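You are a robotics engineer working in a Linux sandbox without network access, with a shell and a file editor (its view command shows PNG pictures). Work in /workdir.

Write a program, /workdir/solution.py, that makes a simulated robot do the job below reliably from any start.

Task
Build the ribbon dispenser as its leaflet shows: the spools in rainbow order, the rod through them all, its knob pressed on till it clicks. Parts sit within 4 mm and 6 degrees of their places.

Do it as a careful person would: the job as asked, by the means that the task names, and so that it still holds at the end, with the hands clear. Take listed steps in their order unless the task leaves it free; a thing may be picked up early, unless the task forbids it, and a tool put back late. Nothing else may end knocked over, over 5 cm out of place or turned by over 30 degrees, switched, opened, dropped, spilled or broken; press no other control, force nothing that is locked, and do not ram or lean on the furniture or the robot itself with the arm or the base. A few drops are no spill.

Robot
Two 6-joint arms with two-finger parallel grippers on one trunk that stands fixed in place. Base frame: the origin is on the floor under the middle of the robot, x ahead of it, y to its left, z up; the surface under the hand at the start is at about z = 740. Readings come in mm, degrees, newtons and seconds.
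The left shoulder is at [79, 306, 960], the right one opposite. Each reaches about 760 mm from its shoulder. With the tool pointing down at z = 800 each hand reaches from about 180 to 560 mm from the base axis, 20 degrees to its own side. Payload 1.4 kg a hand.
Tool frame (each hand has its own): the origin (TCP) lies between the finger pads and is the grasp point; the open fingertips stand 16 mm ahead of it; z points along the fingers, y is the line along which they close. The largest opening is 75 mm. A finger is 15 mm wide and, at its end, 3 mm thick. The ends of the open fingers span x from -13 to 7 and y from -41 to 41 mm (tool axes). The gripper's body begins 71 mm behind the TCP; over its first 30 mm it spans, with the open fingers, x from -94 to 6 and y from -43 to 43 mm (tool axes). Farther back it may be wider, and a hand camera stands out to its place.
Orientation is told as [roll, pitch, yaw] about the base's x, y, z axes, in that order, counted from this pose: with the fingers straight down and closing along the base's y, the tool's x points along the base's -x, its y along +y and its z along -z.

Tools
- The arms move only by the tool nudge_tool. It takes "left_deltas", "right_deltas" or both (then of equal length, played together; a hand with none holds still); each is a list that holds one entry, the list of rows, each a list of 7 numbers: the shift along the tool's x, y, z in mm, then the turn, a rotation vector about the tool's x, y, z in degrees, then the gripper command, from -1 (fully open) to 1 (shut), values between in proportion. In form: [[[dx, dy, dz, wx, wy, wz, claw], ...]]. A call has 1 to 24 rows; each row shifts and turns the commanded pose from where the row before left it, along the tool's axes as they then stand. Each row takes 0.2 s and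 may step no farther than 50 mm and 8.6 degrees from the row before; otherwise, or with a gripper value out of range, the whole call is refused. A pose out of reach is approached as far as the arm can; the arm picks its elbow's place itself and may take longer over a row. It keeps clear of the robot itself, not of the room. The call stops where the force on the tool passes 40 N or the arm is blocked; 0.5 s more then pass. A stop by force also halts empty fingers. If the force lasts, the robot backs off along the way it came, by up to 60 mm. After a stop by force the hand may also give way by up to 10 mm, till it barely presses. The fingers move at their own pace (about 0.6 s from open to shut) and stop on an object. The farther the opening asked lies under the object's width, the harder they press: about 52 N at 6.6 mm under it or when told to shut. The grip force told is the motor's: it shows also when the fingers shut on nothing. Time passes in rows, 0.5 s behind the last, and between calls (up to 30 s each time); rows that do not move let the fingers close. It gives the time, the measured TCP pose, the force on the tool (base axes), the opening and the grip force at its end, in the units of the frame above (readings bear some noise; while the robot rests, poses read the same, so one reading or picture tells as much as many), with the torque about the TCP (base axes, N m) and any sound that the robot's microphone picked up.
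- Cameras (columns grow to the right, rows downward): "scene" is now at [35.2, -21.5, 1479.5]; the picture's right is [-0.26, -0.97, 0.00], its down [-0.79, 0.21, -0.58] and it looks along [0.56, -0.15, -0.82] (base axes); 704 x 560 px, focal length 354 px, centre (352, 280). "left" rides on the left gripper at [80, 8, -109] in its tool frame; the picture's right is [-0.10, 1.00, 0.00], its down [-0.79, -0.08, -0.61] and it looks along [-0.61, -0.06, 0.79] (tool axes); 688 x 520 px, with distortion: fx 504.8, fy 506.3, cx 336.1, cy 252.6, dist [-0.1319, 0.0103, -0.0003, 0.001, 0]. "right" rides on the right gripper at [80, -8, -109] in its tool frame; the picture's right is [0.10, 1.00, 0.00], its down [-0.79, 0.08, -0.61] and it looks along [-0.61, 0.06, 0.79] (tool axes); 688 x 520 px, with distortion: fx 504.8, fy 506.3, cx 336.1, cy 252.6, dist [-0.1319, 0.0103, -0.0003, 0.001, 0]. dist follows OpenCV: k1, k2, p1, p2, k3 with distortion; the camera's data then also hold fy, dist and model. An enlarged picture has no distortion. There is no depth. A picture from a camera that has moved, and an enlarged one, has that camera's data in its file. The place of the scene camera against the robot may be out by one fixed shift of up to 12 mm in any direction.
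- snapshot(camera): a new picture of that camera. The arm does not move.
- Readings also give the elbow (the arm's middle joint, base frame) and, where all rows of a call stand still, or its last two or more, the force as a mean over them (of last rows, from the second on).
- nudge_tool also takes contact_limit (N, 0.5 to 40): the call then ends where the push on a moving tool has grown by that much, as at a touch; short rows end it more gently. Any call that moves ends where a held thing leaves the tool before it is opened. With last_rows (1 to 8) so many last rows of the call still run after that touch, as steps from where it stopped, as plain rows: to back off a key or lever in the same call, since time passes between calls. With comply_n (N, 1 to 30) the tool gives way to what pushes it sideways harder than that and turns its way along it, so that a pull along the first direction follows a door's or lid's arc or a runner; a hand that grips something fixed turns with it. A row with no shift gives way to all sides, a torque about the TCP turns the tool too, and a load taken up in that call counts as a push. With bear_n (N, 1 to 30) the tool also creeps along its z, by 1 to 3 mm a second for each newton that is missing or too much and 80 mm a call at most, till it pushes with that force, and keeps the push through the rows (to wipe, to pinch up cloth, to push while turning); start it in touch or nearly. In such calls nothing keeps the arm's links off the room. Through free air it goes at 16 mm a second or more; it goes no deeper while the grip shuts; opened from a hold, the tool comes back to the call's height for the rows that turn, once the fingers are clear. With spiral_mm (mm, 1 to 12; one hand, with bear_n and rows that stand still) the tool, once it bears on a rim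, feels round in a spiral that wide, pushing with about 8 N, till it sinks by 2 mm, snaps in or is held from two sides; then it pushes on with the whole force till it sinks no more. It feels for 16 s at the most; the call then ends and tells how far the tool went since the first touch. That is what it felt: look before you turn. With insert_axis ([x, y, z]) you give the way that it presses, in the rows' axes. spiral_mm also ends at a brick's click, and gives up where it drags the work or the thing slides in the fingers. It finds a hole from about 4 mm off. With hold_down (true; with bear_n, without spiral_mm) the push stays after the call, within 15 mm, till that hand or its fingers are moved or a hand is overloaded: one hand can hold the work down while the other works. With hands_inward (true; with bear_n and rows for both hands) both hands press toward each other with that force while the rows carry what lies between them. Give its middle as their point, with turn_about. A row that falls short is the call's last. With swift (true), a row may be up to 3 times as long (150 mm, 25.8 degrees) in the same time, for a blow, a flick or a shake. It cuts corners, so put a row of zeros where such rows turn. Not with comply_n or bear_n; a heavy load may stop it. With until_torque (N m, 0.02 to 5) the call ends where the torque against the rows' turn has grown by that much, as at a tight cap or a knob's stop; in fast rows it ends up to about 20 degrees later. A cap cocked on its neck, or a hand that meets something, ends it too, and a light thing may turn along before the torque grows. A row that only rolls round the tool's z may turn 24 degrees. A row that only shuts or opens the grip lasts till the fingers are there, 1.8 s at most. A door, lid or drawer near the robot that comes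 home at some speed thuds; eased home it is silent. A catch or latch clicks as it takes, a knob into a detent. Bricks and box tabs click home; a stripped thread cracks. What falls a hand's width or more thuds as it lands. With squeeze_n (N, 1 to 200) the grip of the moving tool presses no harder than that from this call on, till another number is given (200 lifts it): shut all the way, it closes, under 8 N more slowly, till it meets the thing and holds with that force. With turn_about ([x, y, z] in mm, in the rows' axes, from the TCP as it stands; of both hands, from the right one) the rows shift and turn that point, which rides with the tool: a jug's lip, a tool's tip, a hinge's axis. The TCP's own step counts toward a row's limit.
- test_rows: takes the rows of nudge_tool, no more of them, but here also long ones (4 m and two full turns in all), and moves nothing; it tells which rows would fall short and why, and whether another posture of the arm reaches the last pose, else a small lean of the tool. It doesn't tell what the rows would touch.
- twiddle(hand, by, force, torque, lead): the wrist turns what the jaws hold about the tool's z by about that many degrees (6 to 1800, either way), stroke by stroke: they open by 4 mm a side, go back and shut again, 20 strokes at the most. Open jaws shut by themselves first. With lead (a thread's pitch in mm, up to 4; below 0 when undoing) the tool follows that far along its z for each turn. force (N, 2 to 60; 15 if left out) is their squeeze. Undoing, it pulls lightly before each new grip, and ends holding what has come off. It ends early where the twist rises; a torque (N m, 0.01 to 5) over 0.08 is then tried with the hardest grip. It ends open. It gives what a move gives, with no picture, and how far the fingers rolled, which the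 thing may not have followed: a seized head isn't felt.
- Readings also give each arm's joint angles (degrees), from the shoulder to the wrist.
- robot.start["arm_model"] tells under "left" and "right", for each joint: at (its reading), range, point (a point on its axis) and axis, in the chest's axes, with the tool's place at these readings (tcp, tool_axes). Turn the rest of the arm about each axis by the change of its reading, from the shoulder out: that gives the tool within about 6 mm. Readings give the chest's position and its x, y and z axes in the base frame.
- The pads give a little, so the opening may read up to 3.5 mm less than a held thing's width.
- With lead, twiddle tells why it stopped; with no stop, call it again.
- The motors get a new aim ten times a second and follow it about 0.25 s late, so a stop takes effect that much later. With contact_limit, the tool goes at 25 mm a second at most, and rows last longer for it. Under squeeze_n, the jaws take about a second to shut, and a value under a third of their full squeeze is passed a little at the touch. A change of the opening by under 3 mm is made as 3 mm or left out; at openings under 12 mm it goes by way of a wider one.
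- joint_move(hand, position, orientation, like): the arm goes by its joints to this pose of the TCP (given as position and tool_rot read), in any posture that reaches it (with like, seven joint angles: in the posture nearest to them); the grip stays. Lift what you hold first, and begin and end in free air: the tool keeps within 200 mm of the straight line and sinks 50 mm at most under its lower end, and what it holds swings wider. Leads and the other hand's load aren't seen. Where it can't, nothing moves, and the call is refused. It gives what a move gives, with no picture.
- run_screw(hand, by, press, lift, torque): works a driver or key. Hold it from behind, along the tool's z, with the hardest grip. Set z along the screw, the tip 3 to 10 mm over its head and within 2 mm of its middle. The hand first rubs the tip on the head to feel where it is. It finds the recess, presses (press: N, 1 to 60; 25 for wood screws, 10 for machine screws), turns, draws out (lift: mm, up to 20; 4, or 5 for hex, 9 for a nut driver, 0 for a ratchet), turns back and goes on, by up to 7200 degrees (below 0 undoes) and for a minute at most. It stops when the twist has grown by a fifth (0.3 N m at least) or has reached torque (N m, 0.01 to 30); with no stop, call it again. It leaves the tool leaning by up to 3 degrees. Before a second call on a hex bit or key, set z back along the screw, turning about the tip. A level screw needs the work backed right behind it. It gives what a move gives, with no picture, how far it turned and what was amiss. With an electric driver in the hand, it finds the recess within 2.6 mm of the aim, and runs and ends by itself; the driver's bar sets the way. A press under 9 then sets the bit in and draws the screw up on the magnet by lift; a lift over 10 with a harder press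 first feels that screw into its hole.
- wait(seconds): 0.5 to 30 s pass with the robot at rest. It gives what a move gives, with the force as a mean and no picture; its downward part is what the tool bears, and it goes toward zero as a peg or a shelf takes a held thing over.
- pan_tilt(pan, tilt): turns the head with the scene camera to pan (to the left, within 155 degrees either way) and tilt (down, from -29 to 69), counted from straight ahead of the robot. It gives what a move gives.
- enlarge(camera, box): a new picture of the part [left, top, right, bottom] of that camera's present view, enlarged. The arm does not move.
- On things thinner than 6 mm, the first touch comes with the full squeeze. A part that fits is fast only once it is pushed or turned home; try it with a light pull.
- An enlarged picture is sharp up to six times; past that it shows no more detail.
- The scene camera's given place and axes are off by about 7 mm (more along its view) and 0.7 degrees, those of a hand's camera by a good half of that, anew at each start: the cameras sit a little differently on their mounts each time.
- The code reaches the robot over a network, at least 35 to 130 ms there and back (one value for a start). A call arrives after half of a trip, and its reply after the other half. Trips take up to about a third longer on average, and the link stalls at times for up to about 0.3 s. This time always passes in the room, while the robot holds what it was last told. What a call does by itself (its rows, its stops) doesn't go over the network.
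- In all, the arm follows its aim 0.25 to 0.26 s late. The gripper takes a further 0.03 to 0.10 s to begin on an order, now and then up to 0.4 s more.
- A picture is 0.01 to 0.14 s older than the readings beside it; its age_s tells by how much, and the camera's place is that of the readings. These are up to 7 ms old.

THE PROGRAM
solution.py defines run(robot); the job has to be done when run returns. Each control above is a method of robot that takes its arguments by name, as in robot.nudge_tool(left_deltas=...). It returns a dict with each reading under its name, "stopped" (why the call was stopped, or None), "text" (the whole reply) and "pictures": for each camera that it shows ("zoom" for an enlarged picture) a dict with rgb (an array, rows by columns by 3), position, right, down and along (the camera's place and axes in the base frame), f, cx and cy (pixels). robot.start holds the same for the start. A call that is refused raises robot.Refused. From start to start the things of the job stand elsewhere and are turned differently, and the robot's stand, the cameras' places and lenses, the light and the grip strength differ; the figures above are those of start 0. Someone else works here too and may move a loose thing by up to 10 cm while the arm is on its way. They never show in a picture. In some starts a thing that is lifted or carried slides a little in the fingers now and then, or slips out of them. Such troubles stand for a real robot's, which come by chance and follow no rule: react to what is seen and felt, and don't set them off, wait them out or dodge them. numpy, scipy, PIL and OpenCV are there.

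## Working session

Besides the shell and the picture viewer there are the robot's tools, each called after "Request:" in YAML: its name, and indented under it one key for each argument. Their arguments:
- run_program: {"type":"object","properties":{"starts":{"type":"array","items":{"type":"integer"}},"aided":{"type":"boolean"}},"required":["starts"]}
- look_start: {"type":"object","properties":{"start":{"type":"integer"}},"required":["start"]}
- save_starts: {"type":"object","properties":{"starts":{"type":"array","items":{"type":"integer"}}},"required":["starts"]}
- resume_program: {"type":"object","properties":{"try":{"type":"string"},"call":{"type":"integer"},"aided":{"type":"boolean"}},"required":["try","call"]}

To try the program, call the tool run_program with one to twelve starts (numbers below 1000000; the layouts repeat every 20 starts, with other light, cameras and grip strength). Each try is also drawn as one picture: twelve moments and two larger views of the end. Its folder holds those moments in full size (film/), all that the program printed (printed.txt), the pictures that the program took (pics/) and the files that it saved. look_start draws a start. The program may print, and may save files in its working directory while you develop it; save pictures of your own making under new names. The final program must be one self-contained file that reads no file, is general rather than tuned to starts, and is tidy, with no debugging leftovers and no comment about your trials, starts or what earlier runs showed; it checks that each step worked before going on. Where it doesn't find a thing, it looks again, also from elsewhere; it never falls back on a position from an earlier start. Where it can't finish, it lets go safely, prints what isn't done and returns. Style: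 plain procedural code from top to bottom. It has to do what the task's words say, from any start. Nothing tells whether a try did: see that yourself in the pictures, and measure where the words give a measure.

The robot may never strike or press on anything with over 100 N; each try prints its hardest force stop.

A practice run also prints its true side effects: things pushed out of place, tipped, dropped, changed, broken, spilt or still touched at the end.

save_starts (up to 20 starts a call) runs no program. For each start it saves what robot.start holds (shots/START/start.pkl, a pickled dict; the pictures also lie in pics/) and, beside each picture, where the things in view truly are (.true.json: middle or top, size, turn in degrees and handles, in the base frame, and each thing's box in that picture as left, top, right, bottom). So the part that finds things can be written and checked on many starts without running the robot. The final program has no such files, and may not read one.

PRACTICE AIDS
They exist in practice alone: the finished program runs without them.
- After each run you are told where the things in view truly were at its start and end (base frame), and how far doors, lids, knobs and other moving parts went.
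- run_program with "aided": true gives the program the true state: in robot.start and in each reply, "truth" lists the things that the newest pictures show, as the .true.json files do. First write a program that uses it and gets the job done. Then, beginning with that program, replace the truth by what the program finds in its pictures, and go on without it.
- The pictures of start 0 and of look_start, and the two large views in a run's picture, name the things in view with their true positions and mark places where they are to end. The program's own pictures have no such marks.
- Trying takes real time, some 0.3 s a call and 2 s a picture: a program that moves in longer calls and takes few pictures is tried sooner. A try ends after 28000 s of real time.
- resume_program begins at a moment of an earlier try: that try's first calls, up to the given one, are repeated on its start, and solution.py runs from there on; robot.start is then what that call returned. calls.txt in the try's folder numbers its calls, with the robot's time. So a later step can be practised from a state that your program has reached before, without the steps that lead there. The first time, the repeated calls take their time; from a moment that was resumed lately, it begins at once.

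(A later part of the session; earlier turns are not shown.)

Request:
run_program:
  starts: [22,23,29,32,40,44,46,50]

```text
start 22: the program ran to its end; ended at 868 s after 701 calls; force stops 0; side effects: none; picture: runs/019_start22/film.png
truly, at the start (base frame, mm): wooden end plate middle [395.0, 340.0, 788.0], turned -90.0 degrees; wooden end plate middle [395.0, 295.0, 788.0], turned -90.0 degrees; white divider middle [440.0, 240.0, 783.0], turned -90.0 degrees; white divider middle [440.0, 195.0, 783.0], turned -90.0 degrees; white divider middle [440.0, 150.0, 783.0], turned -90.0 degrees; white divider middle [345.0, 240.0, 783.0], turned -90.0 degrees; white divider middle [345.0, 195.0, 783.0], turned -90.0 degrees; red satin spool middle [340.0, -290.0, 774.0], turned 180.0 degrees; orange satin spool middle [440.0, -220.0, 774.0], turned 180.0 degrees; yellow satin spool middle [340.0, -360.0, 774.0], turned 180.0 degrees; green satin spool middle [440.0, -360.0, 774.0], turned 180.0 degrees; blue satin spool middle [340.0, -220.0, 774.0], turned 180.0 degrees; purple satin spool middle [440.0, -290.0, 774.0], turned 180.0 degrees; wooden spool rod middle [235.0, -29.0, 762.0], turned -16.0 degrees; teal notched rail middle [260.0, -285.0, 756.0], turned -90.0 degrees; teal notched rail middle [210.0, -285.0, 756.0], turned -90.0 degrees
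truly, at the end (base frame, mm): wooden end plate middle [370.0, 71.0, 796.0], turned -90.0 degrees; wooden end plate middle [370.0, -111.0, 796.0], turned -90.0 degrees; white divider middle [371.0, 40.0, 791.0], turned -90.0 degrees; white divider middle [370.0, 10.0, 791.0], turned -90.0 degrees; white divider middle [370.0, -20.0, 791.0], turned -90.0 degrees; white divider middle [371.0, -50.0, 791.0], turned -90.0 degrees; white divider middle [371.0, -80.0, 791.0], turned -90.0 degrees; red satin spool middle [371.0, 55.0, 794.0], turned 179.0 degrees; orange satin spool middle [372.0, 26.0, 795.0], turned 180.0 degrees; yellow satin spool middle [369.0, -5.0, 795.0], turned -1.0 degrees; green satin spool middle [371.0, -35.0, 794.0], turned 1.0 degrees; blue satin spool middle [372.0, -65.0, 794.0], turned 0.0 degrees; purple satin spool middle [370.0, -96.0, 794.0], turned 0.0 degrees; wooden spool rod middle [370.0, -24.0, 793.0], turned 180.0 degrees; teal notched rail middle [333.0, -20.0, 828.0], turned -90.0 degrees; teal notched rail middle [407.0, -20.0, 828.0], turned -90.0 degrees
DONE

start 23: the program ran to its end; ended at 799 s after 614 calls; force stops 0; side effects: rd rod is still touched; rd knob is still touched; picture: runs/019_start23/film.png
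truly, at the start (base frame, mm): wooden end plate middle [445.0, 290.0, 788.0], turned -90.0 degrees; wooden end plate middle [445.0, 245.0, 788.0], turned -90.0 degrees; white divider middle [490.0, 190.0, 783.0], turned -90.0 degrees; white divider middle [490.0, 145.0, 783.0], turned -90.0 degrees; white divider middle [490.0, 100.0, 783.0], turned -90.0 degrees; white divider middle [395.0, 190.0, 783.0], turned -90.0 degrees; white divider middle [395.0, 145.0, 783.0], turned -90.0 degrees; red satin spool middle [390.0, -340.0, 774.0], turned 180.0 degrees; orange satin spool middle [490.0, -270.0, 774.0], turned 180.0 degrees; yellow satin spool middle [390.0, -410.0, 774.0], turned 180.0 degrees; green satin spool middle [490.0, -410.0, 774.0], turned 180.0 degrees; blue satin spool middle [390.0, -270.0, 774.0], turned 180.0 degrees; purple satin spool middle [490.0, -340.0, 774.0], turned 180.0 degrees; wooden spool rod middle [285.0, -79.0, 762.0], turned -16.0 degrees; teal notched rail middle [310.0, -335.0, 756.0], turned -90.0 degrees; teal notched rail middle [260.0, -335.0, 756.0], turned -90.0 degrees
truly, at the end (base frame, mm): wooden end plate middle [420.0, 19.0, 796.0], turned -90.0 degrees; wooden end plate middle [421.0, -162.0, 796.0], turned -90.0 degrees; white divider middle [420.0, -11.0, 791.0], turned -90.0 degrees; white divider middle [420.0, -41.0, 791.0], turned -90.0 degrees; white divider middle [420.0, -71.0, 791.0], turned -90.0 degrees; white divider middle [420.0, -101.0, 791.0], turned -90.0 degrees; white divider middle [421.0, -131.0, 791.0], turned -90.0 degrees; red satin spool middle [420.0, 3.0, 794.0], turned 0.0 degrees; orange satin spool middle [420.0, -28.0, 794.0], turned -179.0 degrees; yellow satin spool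 middle [421.0, -58.0, 794.0], turned -1.0 degrees; green satin spool middle [420.0, -87.0, 794.0], turned 0.0 degrees; blue satin spool middle [421.0, -117.0, 794.0], turned -179.0 degrees; purple satin spool middle [419.0, -147.0, 794.0], turned -179.0 degrees; wooden spool rod middle [421.0, -77.0, 794.0], turned 32.0 degrees; teal notched rail middle [310.0, -335.0, 756.0], turned -90.0 degrees; teal notched rail middle [260.0, -335.0, 756.0], turned -90.0 degrees
FAILED 14

start 29: the program ran to its end; ended at 1120 s after 799 calls; force stops 0; side effects: none; picture: runs/019_start29/film.png
truly, at the start (base frame, mm): wooden end plate middle [495.0, 340.0, 788.0], turned -90.0 degrees; wooden end plate middle [495.0, 295.0, 788.0], turned -90.0 degrees; white divider middle [540.0, 240.0, 783.0], turned -90.0 degrees; white divider middle [540.0, 195.0, 783.0], turned -90.0 degrees; white divider middle [540.0, 150.0, 783.0], turned -90.0 degrees; white divider middle [445.0, 240.0, 783.0], turned -90.0 degrees; white divider middle [445.0, 195.0, 783.0], turned -90.0 degrees; red satin spool middle [440.0, -290.0, 774.0], turned 180.0 degrees; orange satin spool middle [540.0, -220.0, 774.0], turned 180.0 degrees; yellow satin spool middle [440.0, -360.0, 774.0], turned 180.0 degrees; green satin spool middle [540.0, -360.0, 774.0], turned 180.0 degrees; blue satin spool middle [440.0, -220.0, 774.0], turned 180.0 degrees; purple satin spool middle [540.0, -290.0, 774.0], turned 180.0 degrees; wooden spool rod middle [335.0, -29.0, 762.0], turned -16.0 degrees; teal notched rail middle [360.0, -285.0, 756.0], turned -90.0 degrees; teal notched rail middle [310.0, -285.0, 756.0], turned -90.0 degrees
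truly, at the end (base frame, mm): wooden end plate middle [471.0, 71.0, 796.0], turned -90.0 degrees; wooden end plate middle [471.0, -111.0, 796.0], turned -90.0 degrees; white divider middle [471.0, 40.0, 791.0], turned -90.0 degrees; white divider middle [471.0, 10.0, 791.0], turned -90.0 degrees; white divider middle [471.0, -20.0, 791.0], turned -90.0 degrees; white divider middle [471.0, -50.0, 791.0], turned -90.0 degrees; white divider middle [471.0, -80.0, 791.0], turned -90.0 degrees; red satin spool middle [471.0, 56.0, 794.0], turned -180.0 degrees; orange satin spool middle [472.0, 26.0, 794.0], turned 0.0 degrees; yellow satin spool middle [471.0, -5.0, 794.0], turned 0.0 degrees; green satin spool middle [472.0, -33.0, 794.0], turned 0.0 degrees; blue satin spool middle [471.0, -64.0, 794.0], turned 178.0 degrees; purple satin spool middle [471.0, -95.0, 794.0], turned 0.0 degrees; wooden spool rod middle [471.0, -24.0, 793.0], turned 0.0 degrees; teal notched rail middle [435.0, -20.0, 828.0], turned -90.0 degrees; teal notched rail middle [508.0, -20.0, 828.0], turned -90.0 degrees
DONE

start 32: the program ran to its end; ended at 979 s after 709 calls; force stops 0; side effects: none; picture: runs/019_start32/film.png
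truly, at the start (base frame, mm): wooden end plate middle [445.0, 340.0, 788.0], turned -90.0 degrees; wooden end plate middle [445.0, 295.0, 788.0], turned -90.0 degrees; white divider middle [490.0, 240.0, 783.0], turned -90.0 degrees; white divider middle [490.0, 195.0, 783.0], turned -90.0 degrees; white divider middle [490.0, 150.0, 783.0], turned -90.0 degrees; white divider middle [395.0, 240.0, 783.0], turned -90.0 degrees; white divider middle [395.0, 195.0, 783.0], turned -90.0 degrees; red satin spool middle [390.0, -290.0, 774.0], turned 180.0 degrees; orange satin spool middle [490.0, -220.0, 774.0], turned 180.0 degrees; yellow satin spool middle [390.0, -360.0, 774.0], turned 180.0 degrees; green satin spool middle [490.0, -360.0, 774.0], turned 180.0 degrees; blue satin spool middle [390.0, -220.0, 774.0], turned 180.0 degrees; purple satin spool middle [490.0, -290.0, 774.0], turned 180.0 degrees; wooden spool rod middle [285.0, -29.0, 762.0], turned -16.0 degrees; teal notched rail middle [310.0, -285.0, 756.0], turned -90.0 degrees; teal notched rail middle [260.0, -285.0, 756.0], turned -90.0 degrees
truly, at the end (base frame, mm): wooden end plate middle [420.0, 71.0, 796.0], turned -90.0 degrees; wooden end plate middle [420.0, -111.0, 796.0], turned -90.0 degrees; white divider middle [421.0, 40.0, 791.0], turned -90.0 degrees; white divider middle [421.0, 10.0, 791.0], turned -90.0 degrees; white divider middle [421.0, -20.0, 791.0], turned -90.0 degrees; white divider middle [420.0, -50.0, 791.0], turned -90.0 degrees; white divider middle [421.0, -80.0, 791.0], turned -90.0 degrees; red satin spool middle [421.0, 56.0, 794.0], turned 180.0 degrees; orange satin spool middle [421.0, 25.0, 795.0], turned 180.0 degrees; yellow satin spool middle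 [421.0, -4.0, 794.0], turned 1.0 degrees; green satin spool middle [421.0, -35.0, 795.0], turned 0.0 degrees; blue satin spool middle [420.0, -64.0, 795.0], turned -180.0 degrees; purple satin spool middle [420.0, -94.0, 794.0], turned 0.0 degrees; wooden spool rod middle [420.0, -24.0, 793.0], turned 0.0 degrees; teal notched rail middle [383.0, -20.0, 828.0], turned -90.0 degrees; teal notched rail middle [457.0, -20.0, 828.0], turned -90.0 degrees
DONE

start 40: the program ran to its end; ended at 925 s after 710 calls; force stops 0; side effects: none; picture: runs/019_start40/film.png
truly, at the start (base frame, mm): wooden end plate middle [445.0, 240.0, 788.0], turned -90.0 degrees; wooden end plate middle [445.0, 195.0, 788.0], turned -90.0 degrees; white divider middle [490.0, 140.0, 783.0], turned -90.0 degrees; white divider middle [490.0, 95.0, 783.0], turned -90.0 degrees; white divider middle [490.0, 50.0, 783.0], turned -90.0 degrees; white divider middle [395.0, 140.0, 783.0], turned -90.0 degrees; white divider middle [395.0, 95.0, 783.0], turned -90.0 degrees; red satin spool middle [390.0, -390.0, 774.0], turned 180.0 degrees; orange satin spool middle [490.0, -320.0, 774.0], turned 180.0 degrees; yellow satin spool middle [390.0, -460.0, 774.0], turned 180.0 degrees; green satin spool middle [490.0, -460.0, 774.0], turned 180.0 degrees; blue satin spool middle [390.0, -320.0, 774.0], turned 180.0 degrees; purple satin spool middle [490.0, -390.0, 774.0], turned 180.0 degrees; wooden spool rod middle [285.0, -129.0, 762.0], turned -16.0 degrees; teal notched rail middle [310.0, -385.0, 756.0], turned -90.0 degrees; teal notched rail middle [260.0, -385.0, 756.0], turned -90.0 degrees
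truly, at the end (base frame, mm): wooden end plate middle [420.0, -29.0, 796.0], turned -90.0 degrees; wooden end plate middle [420.0, -211.0, 796.0], turned -90.0 degrees; white divider middle [421.0, -60.0, 791.0], turned -90.0 degrees; white divider middle [420.0, -90.0, 791.0], turned -90.0 degrees; white divider middle [421.0, -120.0, 791.0], turned -90.0 degrees; white divider middle [421.0, -150.0, 791.0], turned -90.0 degrees; white divider middle [421.0, -180.0, 791.0], turned -90.0 degrees; red satin spool middle [421.0, -44.0, 794.0], turned 1.0 degrees; orange satin spool middle [420.0, -76.0, 795.0], turned 0.0 degrees; yellow satin spool middle [420.0, -106.0, 795.0], turned 0.0 degrees; green satin spool middle [421.0, -136.0, 795.0], turned 0.0 degrees; blue satin spool middle [419.0, -166.0, 794.0], turned 180.0 degrees; purple satin spool middle [420.0, -196.0, 794.0], turned -178.0 degrees; wooden spool rod middle [420.0, -124.0, 793.0], turned 0.0 degrees; teal notched rail middle [383.0, -121.0, 828.0], turned -90.0 degrees; teal notched rail middle [457.0, -120.0, 828.0], turned -90.0 degrees
DONE

start 44: the program ran to its end; ended at 892 s after 714 calls; force stops 0; side effects: rd rail1 is still touched; rd wall1 does not stay where it was left; rd green does not stay where it was left; rd wall2 does not stay where it was left; rd yellow does not stay where it was left; picture: runs/019_start44/film.png
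truly, at the start (base frame, mm): wooden end plate middle [545.0, 290.0, 788.0], turned -90.0 degrees; wooden end plate middle [545.0, 245.0, 788.0], turned -90.0 degrees; white divider middle [590.0, 190.0, 783.0], turned -90.0 degrees; white divider middle [590.0, 145.0, 783.0], turned -90.0 degrees; white divider middle [590.0, 100.0, 783.0], turned -90.0 degrees; white divider middle [495.0, 190.0, 783.0], turned -90.0 degrees; white divider middle [495.0, 145.0, 783.0], turned -90.0 degrees; red satin spool middle [490.0, -340.0, 774.0], turned 180.0 degrees; orange satin spool middle [590.0, -270.0, 774.0], turned 180.0 degrees; yellow satin spool middle [490.0, -410.0, 774.0], turned 180.0 degrees; green satin spool middle [590.0, -410.0, 774.0], turned 180.0 degrees; blue satin spool middle [490.0, -270.0, 774.0], turned 180.0 degrees; purple satin spool middle [590.0, -340.0, 774.0], turned 180.0 degrees; wooden spool rod middle [385.0, -79.0, 762.0], turned -16.0 degrees; teal notched rail middle [410.0, -335.0, 756.0], turned -90.0 degrees; teal notched rail middle [360.0, -335.0, 756.0], turned -90.0 degrees
truly, at the end (base frame, mm): wooden end plate middle [490.0, 97.0, 797.0], turned -61.0 degrees; wooden end plate middle [577.0, -56.0, 808.0], turned -61.0 degrees; white divider middle [506.0, 70.0, 793.0], turned -61.0 degrees; white divider middle [520.0, 45.0, 795.0], turned -61.0 degrees; white divider middle [535.0, 19.0, 797.0], turned -61.0 degrees; white divider middle [549.0, -7.0, 799.0], turned -61.0 degrees; white divider middle [564.0, -32.0, 800.0], turned -61.0 degrees; red satin spool middle [499.0, 83.0, 796.0], turned -60.0 degrees; orange satin spool middle [512.0, 57.0, 797.0], turned -90.0 degrees; yellow satin spool middle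 [529.0, 32.0, 799.0], turned -50.0 degrees; green satin spool middle [541.0, 3.0, 802.0], turned 10.0 degrees; blue satin spool middle [557.0, -19.0, 803.0], turned -61.0 degrees; purple satin spool middle [569.0, -43.0, 805.0], turned -64.0 degrees; wooden spool rod middle [537.0, 16.0, 800.0], turned 119.0 degrees; teal notched rail middle [410.0, -335.0, 756.0], turned -90.0 degrees; teal notched rail middle [589.0, -142.0, 854.0], turned 80.0 degrees
FAILED 15

start 46: the program ran to its end; ended at 785 s after 644 calls; force stops 0; side effects: none; picture: runs/019_start46/film.png
truly, at the start (base frame, mm): wooden end plate middle [445.0, 390.0, 788.0], turned -90.0 degrees; wooden end plate middle [445.0, 345.0, 788.0], turned -90.0 degrees; white divider middle [490.0, 290.0, 783.0], turned -90.0 degrees; white divider middle [490.0, 245.0, 783.0], turned -90.0 degrees; white divider middle [490.0, 200.0, 783.0], turned -90.0 degrees; white divider middle [395.0, 290.0, 783.0], turned -90.0 degrees; white divider middle [395.0, 245.0, 783.0], turned -90.0 degrees; red satin spool middle [390.0, -240.0, 774.0], turned 180.0 degrees; orange satin spool middle [490.0, -170.0, 774.0], turned 180.0 degrees; yellow satin spool middle [390.0, -310.0, 774.0], turned 180.0 degrees; green satin spool middle [490.0, -310.0, 774.0], turned 180.0 degrees; blue satin spool middle [390.0, -170.0, 774.0], turned 180.0 degrees; purple satin spool middle [490.0, -240.0, 774.0], turned 180.0 degrees; wooden spool rod middle [285.0, 21.0, 762.0], turned -16.0 degrees; teal notched rail middle [310.0, -235.0, 756.0], turned -90.0 degrees; teal notched rail middle [260.0, -235.0, 756.0], turned -90.0 degrees
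truly, at the end (base frame, mm): wooden end plate middle [421.0, 121.0, 796.0], turned -90.0 degrees; wooden end plate middle [421.0, -61.0, 796.0], turned -90.0 degrees; white divider middle [421.0, 90.0, 791.0], turned -90.0 degrees; white divider middle [421.0, 60.0, 791.0], turned -90.0 degrees; white divider middle [420.0, 30.0, 791.0], turned -90.0 degrees; white divider middle [420.0, 0.0, 791.0], turned -90.0 degrees; white divider middle [420.0, -30.0, 791.0], turned -90.0 degrees; red satin spool middle [421.0, 106.0, 794.0], turned 178.0 degrees; orange satin spool middle [422.0, 74.0, 794.0], turned 0.0 degrees; yellow satin spool middle [422.0, 45.0, 794.0], turned 0.0 degrees; green satin spool middle [422.0, 15.0, 794.0], turned 0.0 degrees; blue satin spool middle [421.0, -15.0, 794.0], turned -180.0 degrees; purple satin spool middle [420.0, -45.0, 794.0], turned 180.0 degrees; wooden spool rod middle [421.0, 26.0, 793.0], turned 0.0 degrees; teal notched rail middle [384.0, 30.0, 828.0], turned -90.0 degrees; teal notched rail middle [458.0, 30.0, 828.0], turned -90.0 degrees
DONE

start 50: the program ran to its end; ended at 384 s after 266 calls; force stops 0; side effects: rd wall1 is still touched; rd wall1 does not stay where it was left; picture: runs/019_start50/film.png
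truly, at the start (base frame, mm): wooden end plate middle [495.0, 240.0, 788.0], turned -90.0 degrees; wooden end plate middle [495.0, 195.0, 788.0], turned -90.0 degrees; white divider middle [540.0, 140.0, 783.0], turned -90.0 degrees; white divider middle [540.0, 95.0, 783.0], turned -90.0 degrees; white divider middle [540.0, 50.0, 783.0], turned -90.0 degrees; white divider middle [445.0, 140.0, 783.0], turned -90.0 degrees; white divider middle [445.0, 95.0, 783.0], turned -90.0 degrees; red satin spool middle [440.0, -390.0, 774.0], turned 180.0 degrees; orange satin spool middle [540.0, -320.0, 774.0], turned 180.0 degrees; yellow satin spool middle [440.0, -460.0, 774.0], turned 180.0 degrees; green satin spool middle [540.0, -460.0, 774.0], turned 180.0 degrees; blue satin spool middle [440.0, -320.0, 774.0], turned 180.0 degrees; purple satin spool middle [540.0, -390.0, 774.0], turned 180.0 degrees; wooden spool rod middle [335.0, -129.0, 762.0], turned -16.0 degrees; teal notched rail middle [360.0, -385.0, 756.0], turned -90.0 degrees; teal notched rail middle [310.0, -385.0, 756.0], turned -90.0 degrees
truly, at the end (base frame, mm): wooden end plate middle [470.0, -29.0, 796.0], turned -90.0 degrees; wooden end plate middle [470.0, -211.0, 796.0], turned -90.0 degrees; white divider middle [471.0, -121.0, 800.0], turned -89.0 degrees; white divider middle [540.0, 50.0, 783.0], turned -90.0 degrees; white divider middle [471.0, -150.0, 791.0], turned -90.0 degrees; white divider middle [471.0, -180.0, 791.0], turned -90.0 degrees; red satin spool middle [440.0, -390.0, 774.0], turned 180.0 degrees; orange satin spool middle [540.0, -320.0, 774.0], turned 180.0 degrees; yellow satin spool middle [440.0, -460.0, 774.0], turned 180.0 degrees; green satin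 spool middle [540.0, -460.0, 774.0], turned 180.0 degrees; blue satin spool middle [440.0, -320.0, 774.0], turned 180.0 degrees; purple satin spool middle [540.0, -390.0, 774.0], turned 180.0 degrees; wooden spool rod middle [335.0, -129.0, 762.0], turned -16.0 degrees; teal notched rail middle [360.0, -385.0, 756.0], turned -90.0 degrees; teal notched rail middle [310.0, -385.0, 756.0], turned -90.0 degrees; teal end knob middle [360.0, 80.0, 758.0], turned -89.0 degrees
lookround 130 ('divider', 'white')
FAILED 4
```

```bash
cd /workdir; echo ---23; sed -n '/== step 13/,$p' runs/019_start23/log.txt | cut -c1-230; echo ---50; sed -n '/== step 2/,$p' runs/019_start50/log.txt | cut -c1-200 | head -70
```

```text
---23
== step 13 at call 540 clock 690.9 real 771
  #540 take right wood rod cost 0.5 [-135 -116 24 -90 20 -0] -> [0 -111 56 -90 20 0]
   #543 look free 1 q0.80 m[0.75] at [-135.3 -9.0 16.6 -0.2 0.0 0.1] tool [2.4 -105.2 63.0] w38.1 F[0 1 1]
   #545 look free 1 q0.80 m[0.75] at [-135.3 -8.9 16.6 -0.1 0.0 0.1] tool [-0.3 -106.6 33.2] w38.1 F[0 1 0]
   #547 look free 1 q0.80 m[0.71] at [-135.2 -8.7 16.8 -0.1 0.0 0.0] tool [-0.8 -108.3 6.6] w38.1 F[-4 2 3]
   #549 look held 1 q0.76 m[0.77] at [-135.1 -8.6 17.1 -0.1 0.2 -0.2] slid [1.0 -0.5 0.5 0.0 0.1 0.2] w22.5 F[0 2 -0]
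   #554 look held 1 q0.78 m[0.75 0.70] at [0.9 -215.4 119.3 -0.0 -0.6 0.8] slid [-0.3 0.0 0.5 0.0 0.1 -0.1] w22.5 F[-1 1 -0]
   #557 look held 1 q0.72 m[0.68 0.71] at [-1.5 -219.0 43.3 -0.2 0.8 -0.2] slid [0.0 -0.1 -0.1 -0.1 -0.2 0.2] w22.5 F[2 -1 -1]
   #560 look held 1 q0.67 m[0.69 0.71] at [0.6 -214.7 48.0 -0.2 0.1 0.3] slid [0.1 -0.0 -0.1 0.0 -0.1 -0.0] w22.5 F[1 -1 -1]
   #563 look held 1 q0.69 m[0.71 0.70] at [0.0 -193.4 48.1 -0.2 0.1 0.3] slid [-0.1 -0.0 0.1 0.0 0.1 0.0] w22.5 F[2 -2 -1]
   #566 look held 1 q0.73 m[0.67 0.72] at [0.5 -114.7 47.1 -0.0 0.1 0.3] slid [0.0 0.0 -0.0 0.0 -0.0 -0.0] w22.5 F[3 -2 -0]
   #569 look held 1 q0.80 m[0.73 0.71] at [0.7 -37.6 47.0 -0.5 -0.0 0.3] slid [0.1 0.0 -0.2 -0.0 -0.2 0.0] w22.5 F[5 -1 -2]
     #571 view right m0.50 jump [-0.2 -0.5 -0.0 -0.1 0.1 0.0]
   #572 look held 1 q0.77 m[0.50 0.63] at [0.8 -17.6 49.2 -0.4 -0.1 0.5] slid [-0.0 0.0 0.0 0.0 0.2 -0.1] w22.5 F[1 -1 -0]
     #574 view right m0.51 jump [0.0 -0.7 0.1 -0.0 0.0 -0.0]
   #575 look held 1 q0.76 m[0.51 0.62] at [0.4 -3.2 48.2 -0.9 0.2 0.3] slid [-0.1 -0.0 0.1 0.0 -0.1 0.0] w22.5 F[1 0 -1]
== step 14 at call 575 clock 737.8 real 827
  #575 take left teal knob cost 0.0 [-111 208 22 -89 -44 -1] -> [-1 115 58 -90 -45 -0]
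   #577 look free 1 q0.84 m[0.68] at [-110.4 200.4 12.2 0.7 0.0 0.3] tool [1.5 9.0 66.1] w37.5 F[-0 0 0]
   #579 look free 1 q0.88 m[0.65] at [-110.1 201.2 12.4 1.0 0.0 0.5] tool [-1.2 7.0 34.9] w37.5 F[0 -0 0]
   #581 look free 1 q0.83 m[0.63] at [-110.1 201.1 12.3 1.1 0.0 0.3] tool [1.3 9.4 36.0] w37.5 F[0 1 2]
   #583 look free 1 q0.85 m[0.65] at [-109.9 201.3 12.5 0.9 0.0 0.4] tool [-0.2 8.8 35.0] w37.5 F[-1 -0 1]
     #585 view left m0.56 jump [0.2 -0.2 -0.1 -0.0 0.1 -0.1]
   #585 look free 1 q0.93 m[0.56] at [-110.0 200.9 12.3 0.8 0.0 -0.2] tool [-1.1 8.1 9.0] w37.5 F[1 0 1]
     #587 view left m0.57 jump [0.2 0.6 -0.0 -0.1 0.1 -0.0]
   #587 look held 1 q0.85 m[0.57] at [-110.8 200.5 13.2 0.7 0.4 0.2] slid [-1.4 -0.9 0.1 -0.1 -0.0 -0.5] w22.8 F[-0 0 1]
   #591 look held 1 q0.90 m[0.67] at [0.3 132.3 119.3 0.3 0.2 0.7] slid [-0.2 -0.0 0.3 -0.2 0.1 -0.2] w22.8 F[1 0 1]
   #593 look held 1 q0.89 m[0.65] at [-2.4 128.1 47.9 -0.3 0.2 1.0] slid [-0.0 -0.0 0.0 -0.3 0.1 -0.4] w22.8 F[-0 1 1]
   #595 look held 1 q0.88 m[0.65] at [-1.1 129.9 48.8 -0.2 -0.1 0.2] slid [0.1 0.1 -0.2 -0.0 -0.1 -0.0] w22.8 F[-2 1 -0]
   #597 look held 1 q0.90 m[0.63] at [-0.2 118.0 47.1 0.8 1.0 1.7] slid [0.0 -0.0 -0.0 -0.1 -0.2 -0.1] w22.8 F[-2 4 2]
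   #599 look held 1 q0.88 m[0.64] at [-0.4 128.1 48.3 0.2 0.3 0.5] slid [-0.1 0.0 0.1 -0.1 0.2 -0.1] w22.8 F[-1 1 -0]
   #601 look held 1 q0.92 m[0.62] at [0.2 117.7 46.4 0.9 0.5 1.5] slid [0.1 0.0 -0.1 0.2 -0.1 0.2] w22.8 F[-1 3 3]
   #603 look held 1 q0.90 m[0.62] at [-2.2 128.4 45.3 0.2 -0.1 0.6] slid [-0.0 0.0 0.0 -0.3 0.2 -0.3] w22.8 F[-1 1 1]
   #605 look held 1 q0.90 m[0.62] at [0.9 129.5 49.6 -0.4 0.2 0.3] slid [-0.1 -0.0 0.1 -0.0 -0.2 -0.0] w22.8 F[-2 1 1]
   #607 look held 1 q0.88 m[0.62] at [-2.8 129.9 44.9 0.1 0.2 0.6] slid [0.1 0.0 -0.2 -0.1 0.0 -0.1] w22.8 F[-2 2 -1]
   #609 look held 1 q0.94 m[0.63] at [1.1 128.4 50.6 -0.5 -0.3 0.1] slid [-0.1 -0.0 0.1 0.1 -0.0 0.1] w22.8 F[-0 0 0]
   #611 look held 1 q0.92 m[0.62] at [-0.4 128.9 48.6 0.2 -0.1 0.3] slid [-0.0 0.0 0.1 -0.1 0.1 -0.1] w22.8 F[-1 1 1]
   #614 look held 1 q0.89 m[0.61] at [-2.6 118.8 43.3 1.3 1.1 1.2] slid [0.2 0.0 -0.3 0.3 -0.2 0.3] w22.8 F[0 2 2]
---50
== step 2 at call 113 clock 164.6 real 188
  #113 take right white divider cost 1.7 [-36 215 63 -0 0 -35] -> [-12 -60 71 0 0 -35]
   #116 look free 1 q0.76 m[0.70] at [-23.6 215.0 0.2 -0.0 0.2 -0.1] tool [-11.7 -0.4 117.3] w18.4 F[0 1 2]
   #118 look free 1 q0.83 m[0.70] at [-23.1 214.9 0.2 0.1 0.3 -0.2] tool [-15.1 2.8 87.5] w18.4 F[0 1 -0]
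   #120 look free 1 q0.81 m[0.70] at [-23.0 214.9 0.1 0.1 0.2 -0.1] tool [-13.1 1.4 88.3] w18.4 F[1 2 0]
   #122 look free 1 q0.89 m[0.72] at [-21.9 215.3 0.1 0.3 -0.0 -0.2] tool [-12.9 -0.5 87.2] w18.4 F[1 1 1]
   #124 look free 1 q0.87 m[0.71] at [-21.9 215.3 0.1 0.2 -0.5 -0.1] tool [-9.3 0.1 66.6] w18.4 F[-0 1 2]
   #126 look free 1 q0.86 m[0.71] at [-23.0 215.2 0.1 0.2 -1.0 -0.0] tool [-10.7 -0.6 60.2] w18.4 F[2 2 -0]
   #128 look free 1 q0.87 m[0.71] at [-22.8 214.9 -0.1 -0.0 -0.5 -0.2] tool [-14.5 -0.7 56.5] w18.4 F[4 5 -1]
  #130 LOOKROUND ('divider', 'white')
missing []
  #134 take right white divider cost 1.7 [-36 215 63 -0 0 -35] -> [-12 -60 71 0 0 -35]
   #137 look free 1 q0.70 m[0.70] at [-23.2 215.0 0.1 0.1 0.0 -0.1] tool [-13.2 -0.5 115.6] w18.4 F[0 -2 1]
   #139 look free 1 q0.77 m[0.70] at [-22.5 214.8 0.1 0.1 0.1 -0.3] tool [-15.7 3.5 89.3] w18.4 F[-1 0 1]
   #141 look free 1 q0.83 m[0.68] at [-22.4 215.1 0.1 0.2 -0.1 -0.1] tool [-13.1 1.0 89.9] w18.4 F[0 0 1]
   #143 look free 1 q0.86 m[0.71] at [-21.6 215.1 0.1 0.2 -0.2 -0.1] tool [-12.5 0.3 86.8] w18.4 F[-2 -2 0]
   #145 look free 1 q0.84 m[0.67] at [-23.0 215.1 -0.0 0.2 -0.8 0.0] tool [-10.3 0.3 63.6] w18.4 F[-1 -0 1]
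   #147 look held 1 q0.80 m[0.71] at [-23.5 215.3 -0.2 0.2 -1.6 0.2] slid [0.9 -0.3 -0.4 0.1 -0.9 -0.1] w3.2 F[0 1 1]
   #155 look held 1 q0.84 m[0.86 0.82] at [-3.5 -59.7 102.2 -0.3 2.0 -0.4] slid [0.2 -0.2 -1.0 0.1 1.5 0.3] w3.2 F[2 0 -0]
   #158 look held 1 q0.77 m[0.86 0.76] at [2.8 -59.4 28.4 0.5 -4.3 0.4] slid [-0.2 0.1 0.4 -0.0 0.0 -0.2] w3.2 F[0 1 0]
   #161 look held 1 q0.75 m[0.86 0.77] at [0.6 -59.7 25.4 -0.1 -4.2 -0.1] slid [0.1 -0.0 -0.1 -0.0 -0.1 0.0] w3.2 F[0 -0 1]
   #165 look held 1 q0.78 m[0.86 0.75] at [0.3 -59.9 8.5 0.1 0.1 0.5] slid [-0.6 0.0 -0.3 -0.0 0.4 -0.0] w3.2 F[-3 -1 4]
   #171 look free 1 q0.81 m[0.86 0.81] at [0.1 -59.7 8.4 0.2 0.2 0.3] tool [-9.1 -1.1 101.3] w12.2 F[0 1 -0]
== step 3 at call 171 clock 245.0 real 262
  #171 take right white divider cost 2.3 [-40 260 61 -0 -0 -46] -> [-15 -30 69 0 0 -45]
   #174 look free 1 q0.96 m[0.62] at [-23.8 260.0 0.1 0.0 -0.7 -0.2] tool [-12.3 -0.0 116.9] w18.4 F[-0 -2 0]
     #176 view right m0.59 jump [-1.7 1.5 -0.3 0.0 -0.1 0.3]
   #176 look free 1 q0.81 m[0.59] at [-23.1 259.4 0.3 -0.2 -0.5 -0.9] tool [-18.5 3.1 86.7] w18.4 F[1 0 1]
     #178 view right m0.59 jump [-0.6 0.2 -0.6 -0.0 0.0 0.1]
   #178 look free 1 q0.79 m[0.59] at [-22.2 259.5 0.7 -0.1 -0.2 -1.0] tool [-16.1 0.6 83.9] w18.4 F[4 5 -0]
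     #180 view right m0.59 jump [-0.6 0.7 -0.1 0.0 -0.0 0.1]
   #180 look free 1 q0.79 m[0.59] at [-23.8 259.7 0.2 -0.2 -0.3 -0.2] tool [-13.8 -0.8 85.3] w18.4 F[-1 0 0]
     #182 view right m0.56 jump [0.7 -0.1 -0.6 -0.1 0.0 -0.1]
   #182 look free 1 q0.91 m[0.56] at [-23.6 260.1 -0.1 0.0 -0.2 -0.1] tool [-14.1 -1.8 59.8] w18.4 F[2 1 0]
     #184 view right m0.52 jump [-0.5 0.7 0.1 -0.0 0.0 0.0]
   #184 look held 1 q0.71 m[0.52] at [-23.8 260.4 -0.4 0.3 -0.7 0.8] slid [0.5 -0.9 0.2 -0.8 -0.5 -0.4] w3.2 F[-0 -0 -0]
   #192 look held 1 q0.84 m[0.87 0.81] at [-3.1 -30.8 103.3 -0.3 1.0 -1.2] slid [-0.0 -0.3 -0.5 1.0 0.6 0.8] w3.2 F[1 -0 0]
   #195 look held 1 q0.78 m[0.84 0.77] at [1.6 -27.5 28.5 -0.1 -4.4 0.2] slid [-0.0 0.0 0.0 -0.0 -0.2 -0.1] w3.2 F[-0 0 0]
   #198 look held 1 q0.78 m[0.88 0.76] at [0.7 -28.8 23.7 0.2 -3.6 0.2] slid [-0.1 0.0 0.0 -0.0 0.3 -0.1] w3.2 F[-1 0 1]
   #201 look held 1 q0.77 m[0.87 0.77] at [2.4 -29.7 25.7 -0.1 -4.2 0.1] slid [0.0 -0.0 0.1 0.0 -0.3 0.1] w3.2 F[1 0 0]
   #205 look held 1 q0.82 m[0.88 0.78] at [0.4 -29.7 8.6 0.2 -0.3 0.2] slid [-0.2 0.0 -0.4 -0.2 0.1 -0.1] w3.2 F[-2 -1 1]
   #211 look free 1 q0.86 m[0.86 0.78] at [0.2 -29.8 8.4 0.2 0.1 0.1] tool [-15.2 -1.0 101.3] w12.2 F[-1 0 -2]
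== step 4 at call 211 clock 301.5 real 322
  #211 take left white divider cost 2.3 [50 217 61 -4 -2 -45] -> [-15 0 69 0 0 -45]
   #214 look free 1 q0.87 m[0.72] at [68.5 215.4 0.4 0.2 0.3 -0.1] tool [-18.7 1.1 112.4] w18.4 F[-6 3 0]
   #216 look free 1 q0.80 m[0.73] at [71.0 214.7 0.4 -0.1 0.6 0.1] tool [-17.8 -0.2 85.8] w18.4 F[-0 0 1]
   #218 look free 1 q0.72 m[0.65] at [72.1 214.8 0.4 0.0 0.8 0.2] tool [-17.2 -0.3 86.5] w18.4 F[-0 0 1]
   #220 look free 1 q0.71 m[0.66] at [72.5 214.8 0.3 0.1 0.9 0.3] tool [-16.1 -0.6 85.9] w18.4 F[-4 3 2]
     #222 view left m0.57 jump [-0.6 -0.3 -0.1 -0.0 0.0 0.1]
   #222 look free 1 q0.68 m[0.57] at [71.7 215.0 0.0 0.1 0.9 0.3] tool [-15.0 -0.3 59.8] w18.4 F[-1 0 -0]
   #224 look held 1 q0.71 m[0.66] at [71.2 214.9 -0.1 -0.0 1.0 0.3] slid [-0.1 -0.3 0.1 -0.0 0.1 -0.1] w3.2 F[-1 0 1]
   #229 look held 1 q0.76 m[0.83 0.81] at [-2.7 0.9 108.4 0.5 -1.1 -1.4] slid [1.5 -0.4 -2.2 1.1 -1.8 1.2] w3.2 F[-2 2 -1]
   #232 look held 1 q0.83 m[0.83 0.81] at [1.5 -1.3 26.0 -0.4 -4.3 -0.1] slid [-0.0 0.1 -0.3 0.1 -0.5 -0.2] w3.2 F[0 -0 1]
   #235 look held 1 q0.84 m[0.83 0.81] at [2.0 0.5 25.2 0.0 -4.5 0.2] slid [0.1 0.0 -0.1 -0.0 -0.4 -0.0] w3.2 F[3 -5 0]
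   #239 look held 1 q0.87 m[0.83 0.83] at [1.1 -0.8 18.1 1.2 -1.8 -0.4] slid [-0.2 0.1 0.4 -0.0 0.5 0.0] w3.2 F[-2 1 4]
   #242 look held 1 q0.85 m[0.84 0.82] at [0.9 1.2 22.6 0.2 -3.8 -0.1] slid [-0.0 -0.1 -0.2 0.1 -0.1 0.0] w3.2 F[5 -7 1]
   #246 look held 1 q0.86 m[0.82 0.83] at [2.0 -0.8 19.2 1.1 -1.7 -0.3] slid [0.0 0.1 0.1 -0.1 0.3 -0.0] w3.2 F[-1 2 4]
   #249 look held 1 q0.83 m[0.83 0.81] at [4.0 0.2 25.7 -0.1 -4.5 0.4] slid [0.1 -0.1 -0.2 0.1 -0.4 -0.0] w3.2 F[-0 1 -0]
   #252 look held 1 q0.83 m[0.84 0.82] at [0.1 0.9 22.0 -0.1 -3.4 0.7] slid [-0.2 0.1 0.4 -0.4 0.4 -0.4] w3.2 F[1 -1 1]
   #255 look held 1 q0.83 m[0.84 0.81] at [1.3 1.0 24.5 -0.1 -4.4 -0.3] slid [0.2 -0.1 -0.4 0.3 -0.4 0.3] w3.2 F[-3 5 2]
   #259 look held 1 q0.87 m[0.83 0.82] at [1.0 -0.8 18.4 1.2 -1.7 -0.6] slid [-0.1 -0.0 0.1 -0.1 0.1 0.2] w3.2 F[-2 3 4]
   #262 look held 1 q0.82 m[0.82 0.80] at [0.9 -0.6 25.9 -0.3 -3.9 0.2] slid [0.2 0.0 0.1 0.1 0.1 -0.2] w3.2 F[0 -0 1]
   #266 look held 1 q0.88 m[0.84 0.82] at [1.3 -0.8 18.6 1.5 -2.0 -0.5] slid [-0.2 0.0 -0.1 -0.1 -0.1 0.1] w3.2 F[-1 -1 5]
```

```bash
cd /workdir && echo ---44; sed -n '/== step 15/,$p' runs/019_start44/log.txt | cut -c1-220
```

```text
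---44
== step 15 at call 699 clock 864.5 real 1043
  #699 take right teal rail cost 3.8 [-161 -265 26 -90 -40 -0] -> [36 -0 98 90 40 -0]
   #702 look free 1 q0.84 m[0.74] at [-159.9 -264.9 0.4 0.1 -1.6 0.1] tool [-5.5 -3.4 82.5] w19.8 F[0 -0 0]
   #704 look free 1 q0.90 m[0.78] at [-159.7 -264.5 0.4 -0.0 -2.1 -0.0] tool [0.4 0.7 50.8] w19.8 F[-0 -0 1]
   #706 look free 1 q0.92 m[0.80] at [-159.8 -264.2 0.5 0.0 -1.9 0.0] tool [-1.4 -0.5 50.5] w19.8 F[-1 1 -0]
   #708 look free 1 q0.91 m[0.78] at [-159.6 -263.8 0.5 -0.1 -2.2 -0.0] tool [-1.1 -0.2 26.5] w19.8 F[-0 -0 0]
   #710 look held 1 q0.92 m[0.71] at [-159.3 -262.9 0.0 0.3 -3.8 0.1] slid [0.1 -0.7 0.2 -1.4 0.3 0.9] w4.6 F[-0 -0 -0]
   #714 SHORT right[588 -129 872 88 29 -10]->[556 -66 882 94 41 -2]
```

View /workdir/runs/019_start44/film.png

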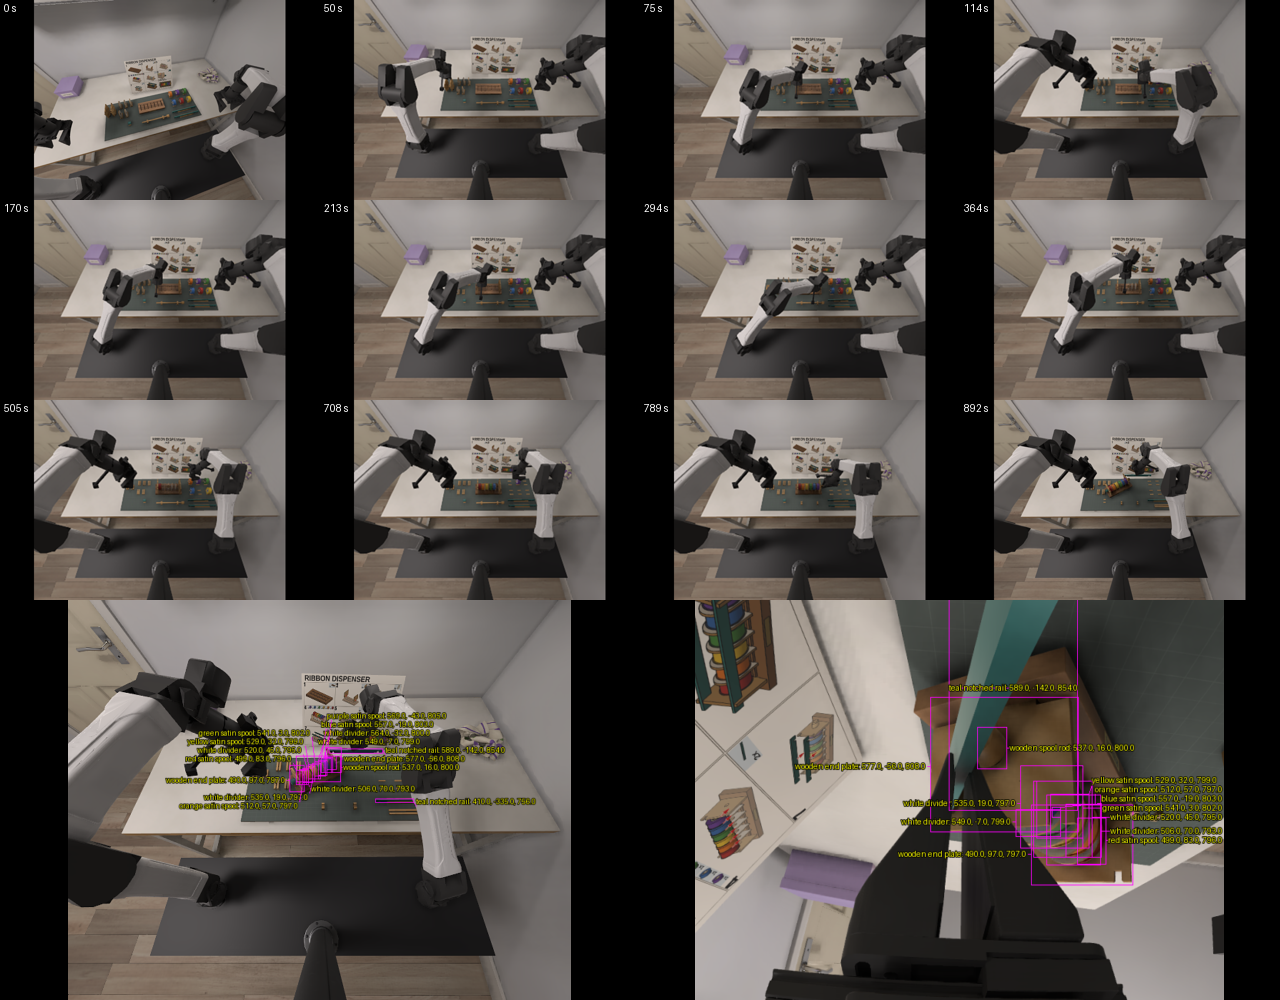

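```bash
cd /workdir && tail -8 runs/019_start44/trace.txt | cut -c1-260; tail -5 runs/019_start44/calls.txt | cut -c1-300; ls runs/019_start44/film
```

```text
701 nudge 872.4 r17 [368.2 171.0 1056.6][-5.6 -35.9 -54.4]F[0.0 -0.5 -0.8]w74.8 g0.1 | [361.0 -330.7 829.0][-1.2 -40.1 -86.7]F[0.3 -0.3 0.1]w19.8 g0.0 |
703 nudge 874.6 r7 [368.2 171.0 1056.6][-5.6 -35.9 -54.4]F[0.2 0.2 0.3]w74.8 g0.1 | [355.8 -333.9 797.1][-0.8 -40.7 -87.0]F[-0.1 -0.2 0.7]w19.8 g0.0 |
705 nudge 876.6 r6 [368.2 171.0 1056.7][-5.6 -35.9 -54.4]F[0.7 -0.1 0.0]w74.8 g0.0 | [357.5 -332.5 796.9][0.2 -40.3 -87.4]F[-0.9 0.6 -0.2]w19.8 g0.1 |
707 nudge 878.5 r5 [368.2 171.0 1056.7][-5.6 -35.9 -54.4]F[0.3 -0.2 -0.1]w74.8 g0.0 | [358.1 -332.4 772.5][0.4 -40.3 -87.7]F[-0.1 -0.3 0.5]w19.8 g0.0 |
709 nudge 879.9 r2 [368.2 171.1 1056.7][-5.6 -35.9 -54.4]F[-0.2 0.1 -0.8]w74.8 g0.1 | [356.7 -332.5 772.4][0.0 -40.3 -87.4]F[-0.4 -0.3 -0.4]w4.6 g57.5 |
711 nudge 881.3 r3 [368.2 171.1 1056.8][-5.6 -35.9 -54.4]F[0.1 -0.4 -0.9]w74.8 g0.0 | [355.4 -332.2 783.8][-0.5 -40.3 -87.0]F[1.1 -0.4 -1.3]w4.6 g58.1 |
713 nudge 886.9 r24 [368.2 171.1 1056.9][-5.5 -35.9 -54.4]F[0.7 0.9 -1.5]w74.8 g0.1 | [457.0 -199.8 880.0][-0.1 -1.7 3.2]F[-3.8 -1.9 -1.4]w4.6 g57.9 |
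714 nudge 891.5 r20 [368.2 171.2 1056.9][-5.5 -35.9 -54.4]F[0.2 0.4 -0.5]w74.8 g0.0 | [588.5 -128.8 872.0][-9.6 -29.3 90.1]F[1.0 -7.3 -1.0]w4.8 g57.8 |
710 880.0 s snapshot
711 881.3 s nudge_tool
712 881.4 s enlarge
713 886.9 s nudge_tool
714 891.5 s nudge_tool
00_0s.png
01_50s.png
02_75s.png
03_114s.png
04_170s.png
05_213s.png
06_294s.png
07_364s.png
08_505s.png
09_708s.png
10_789s.png
11_892s.png
```

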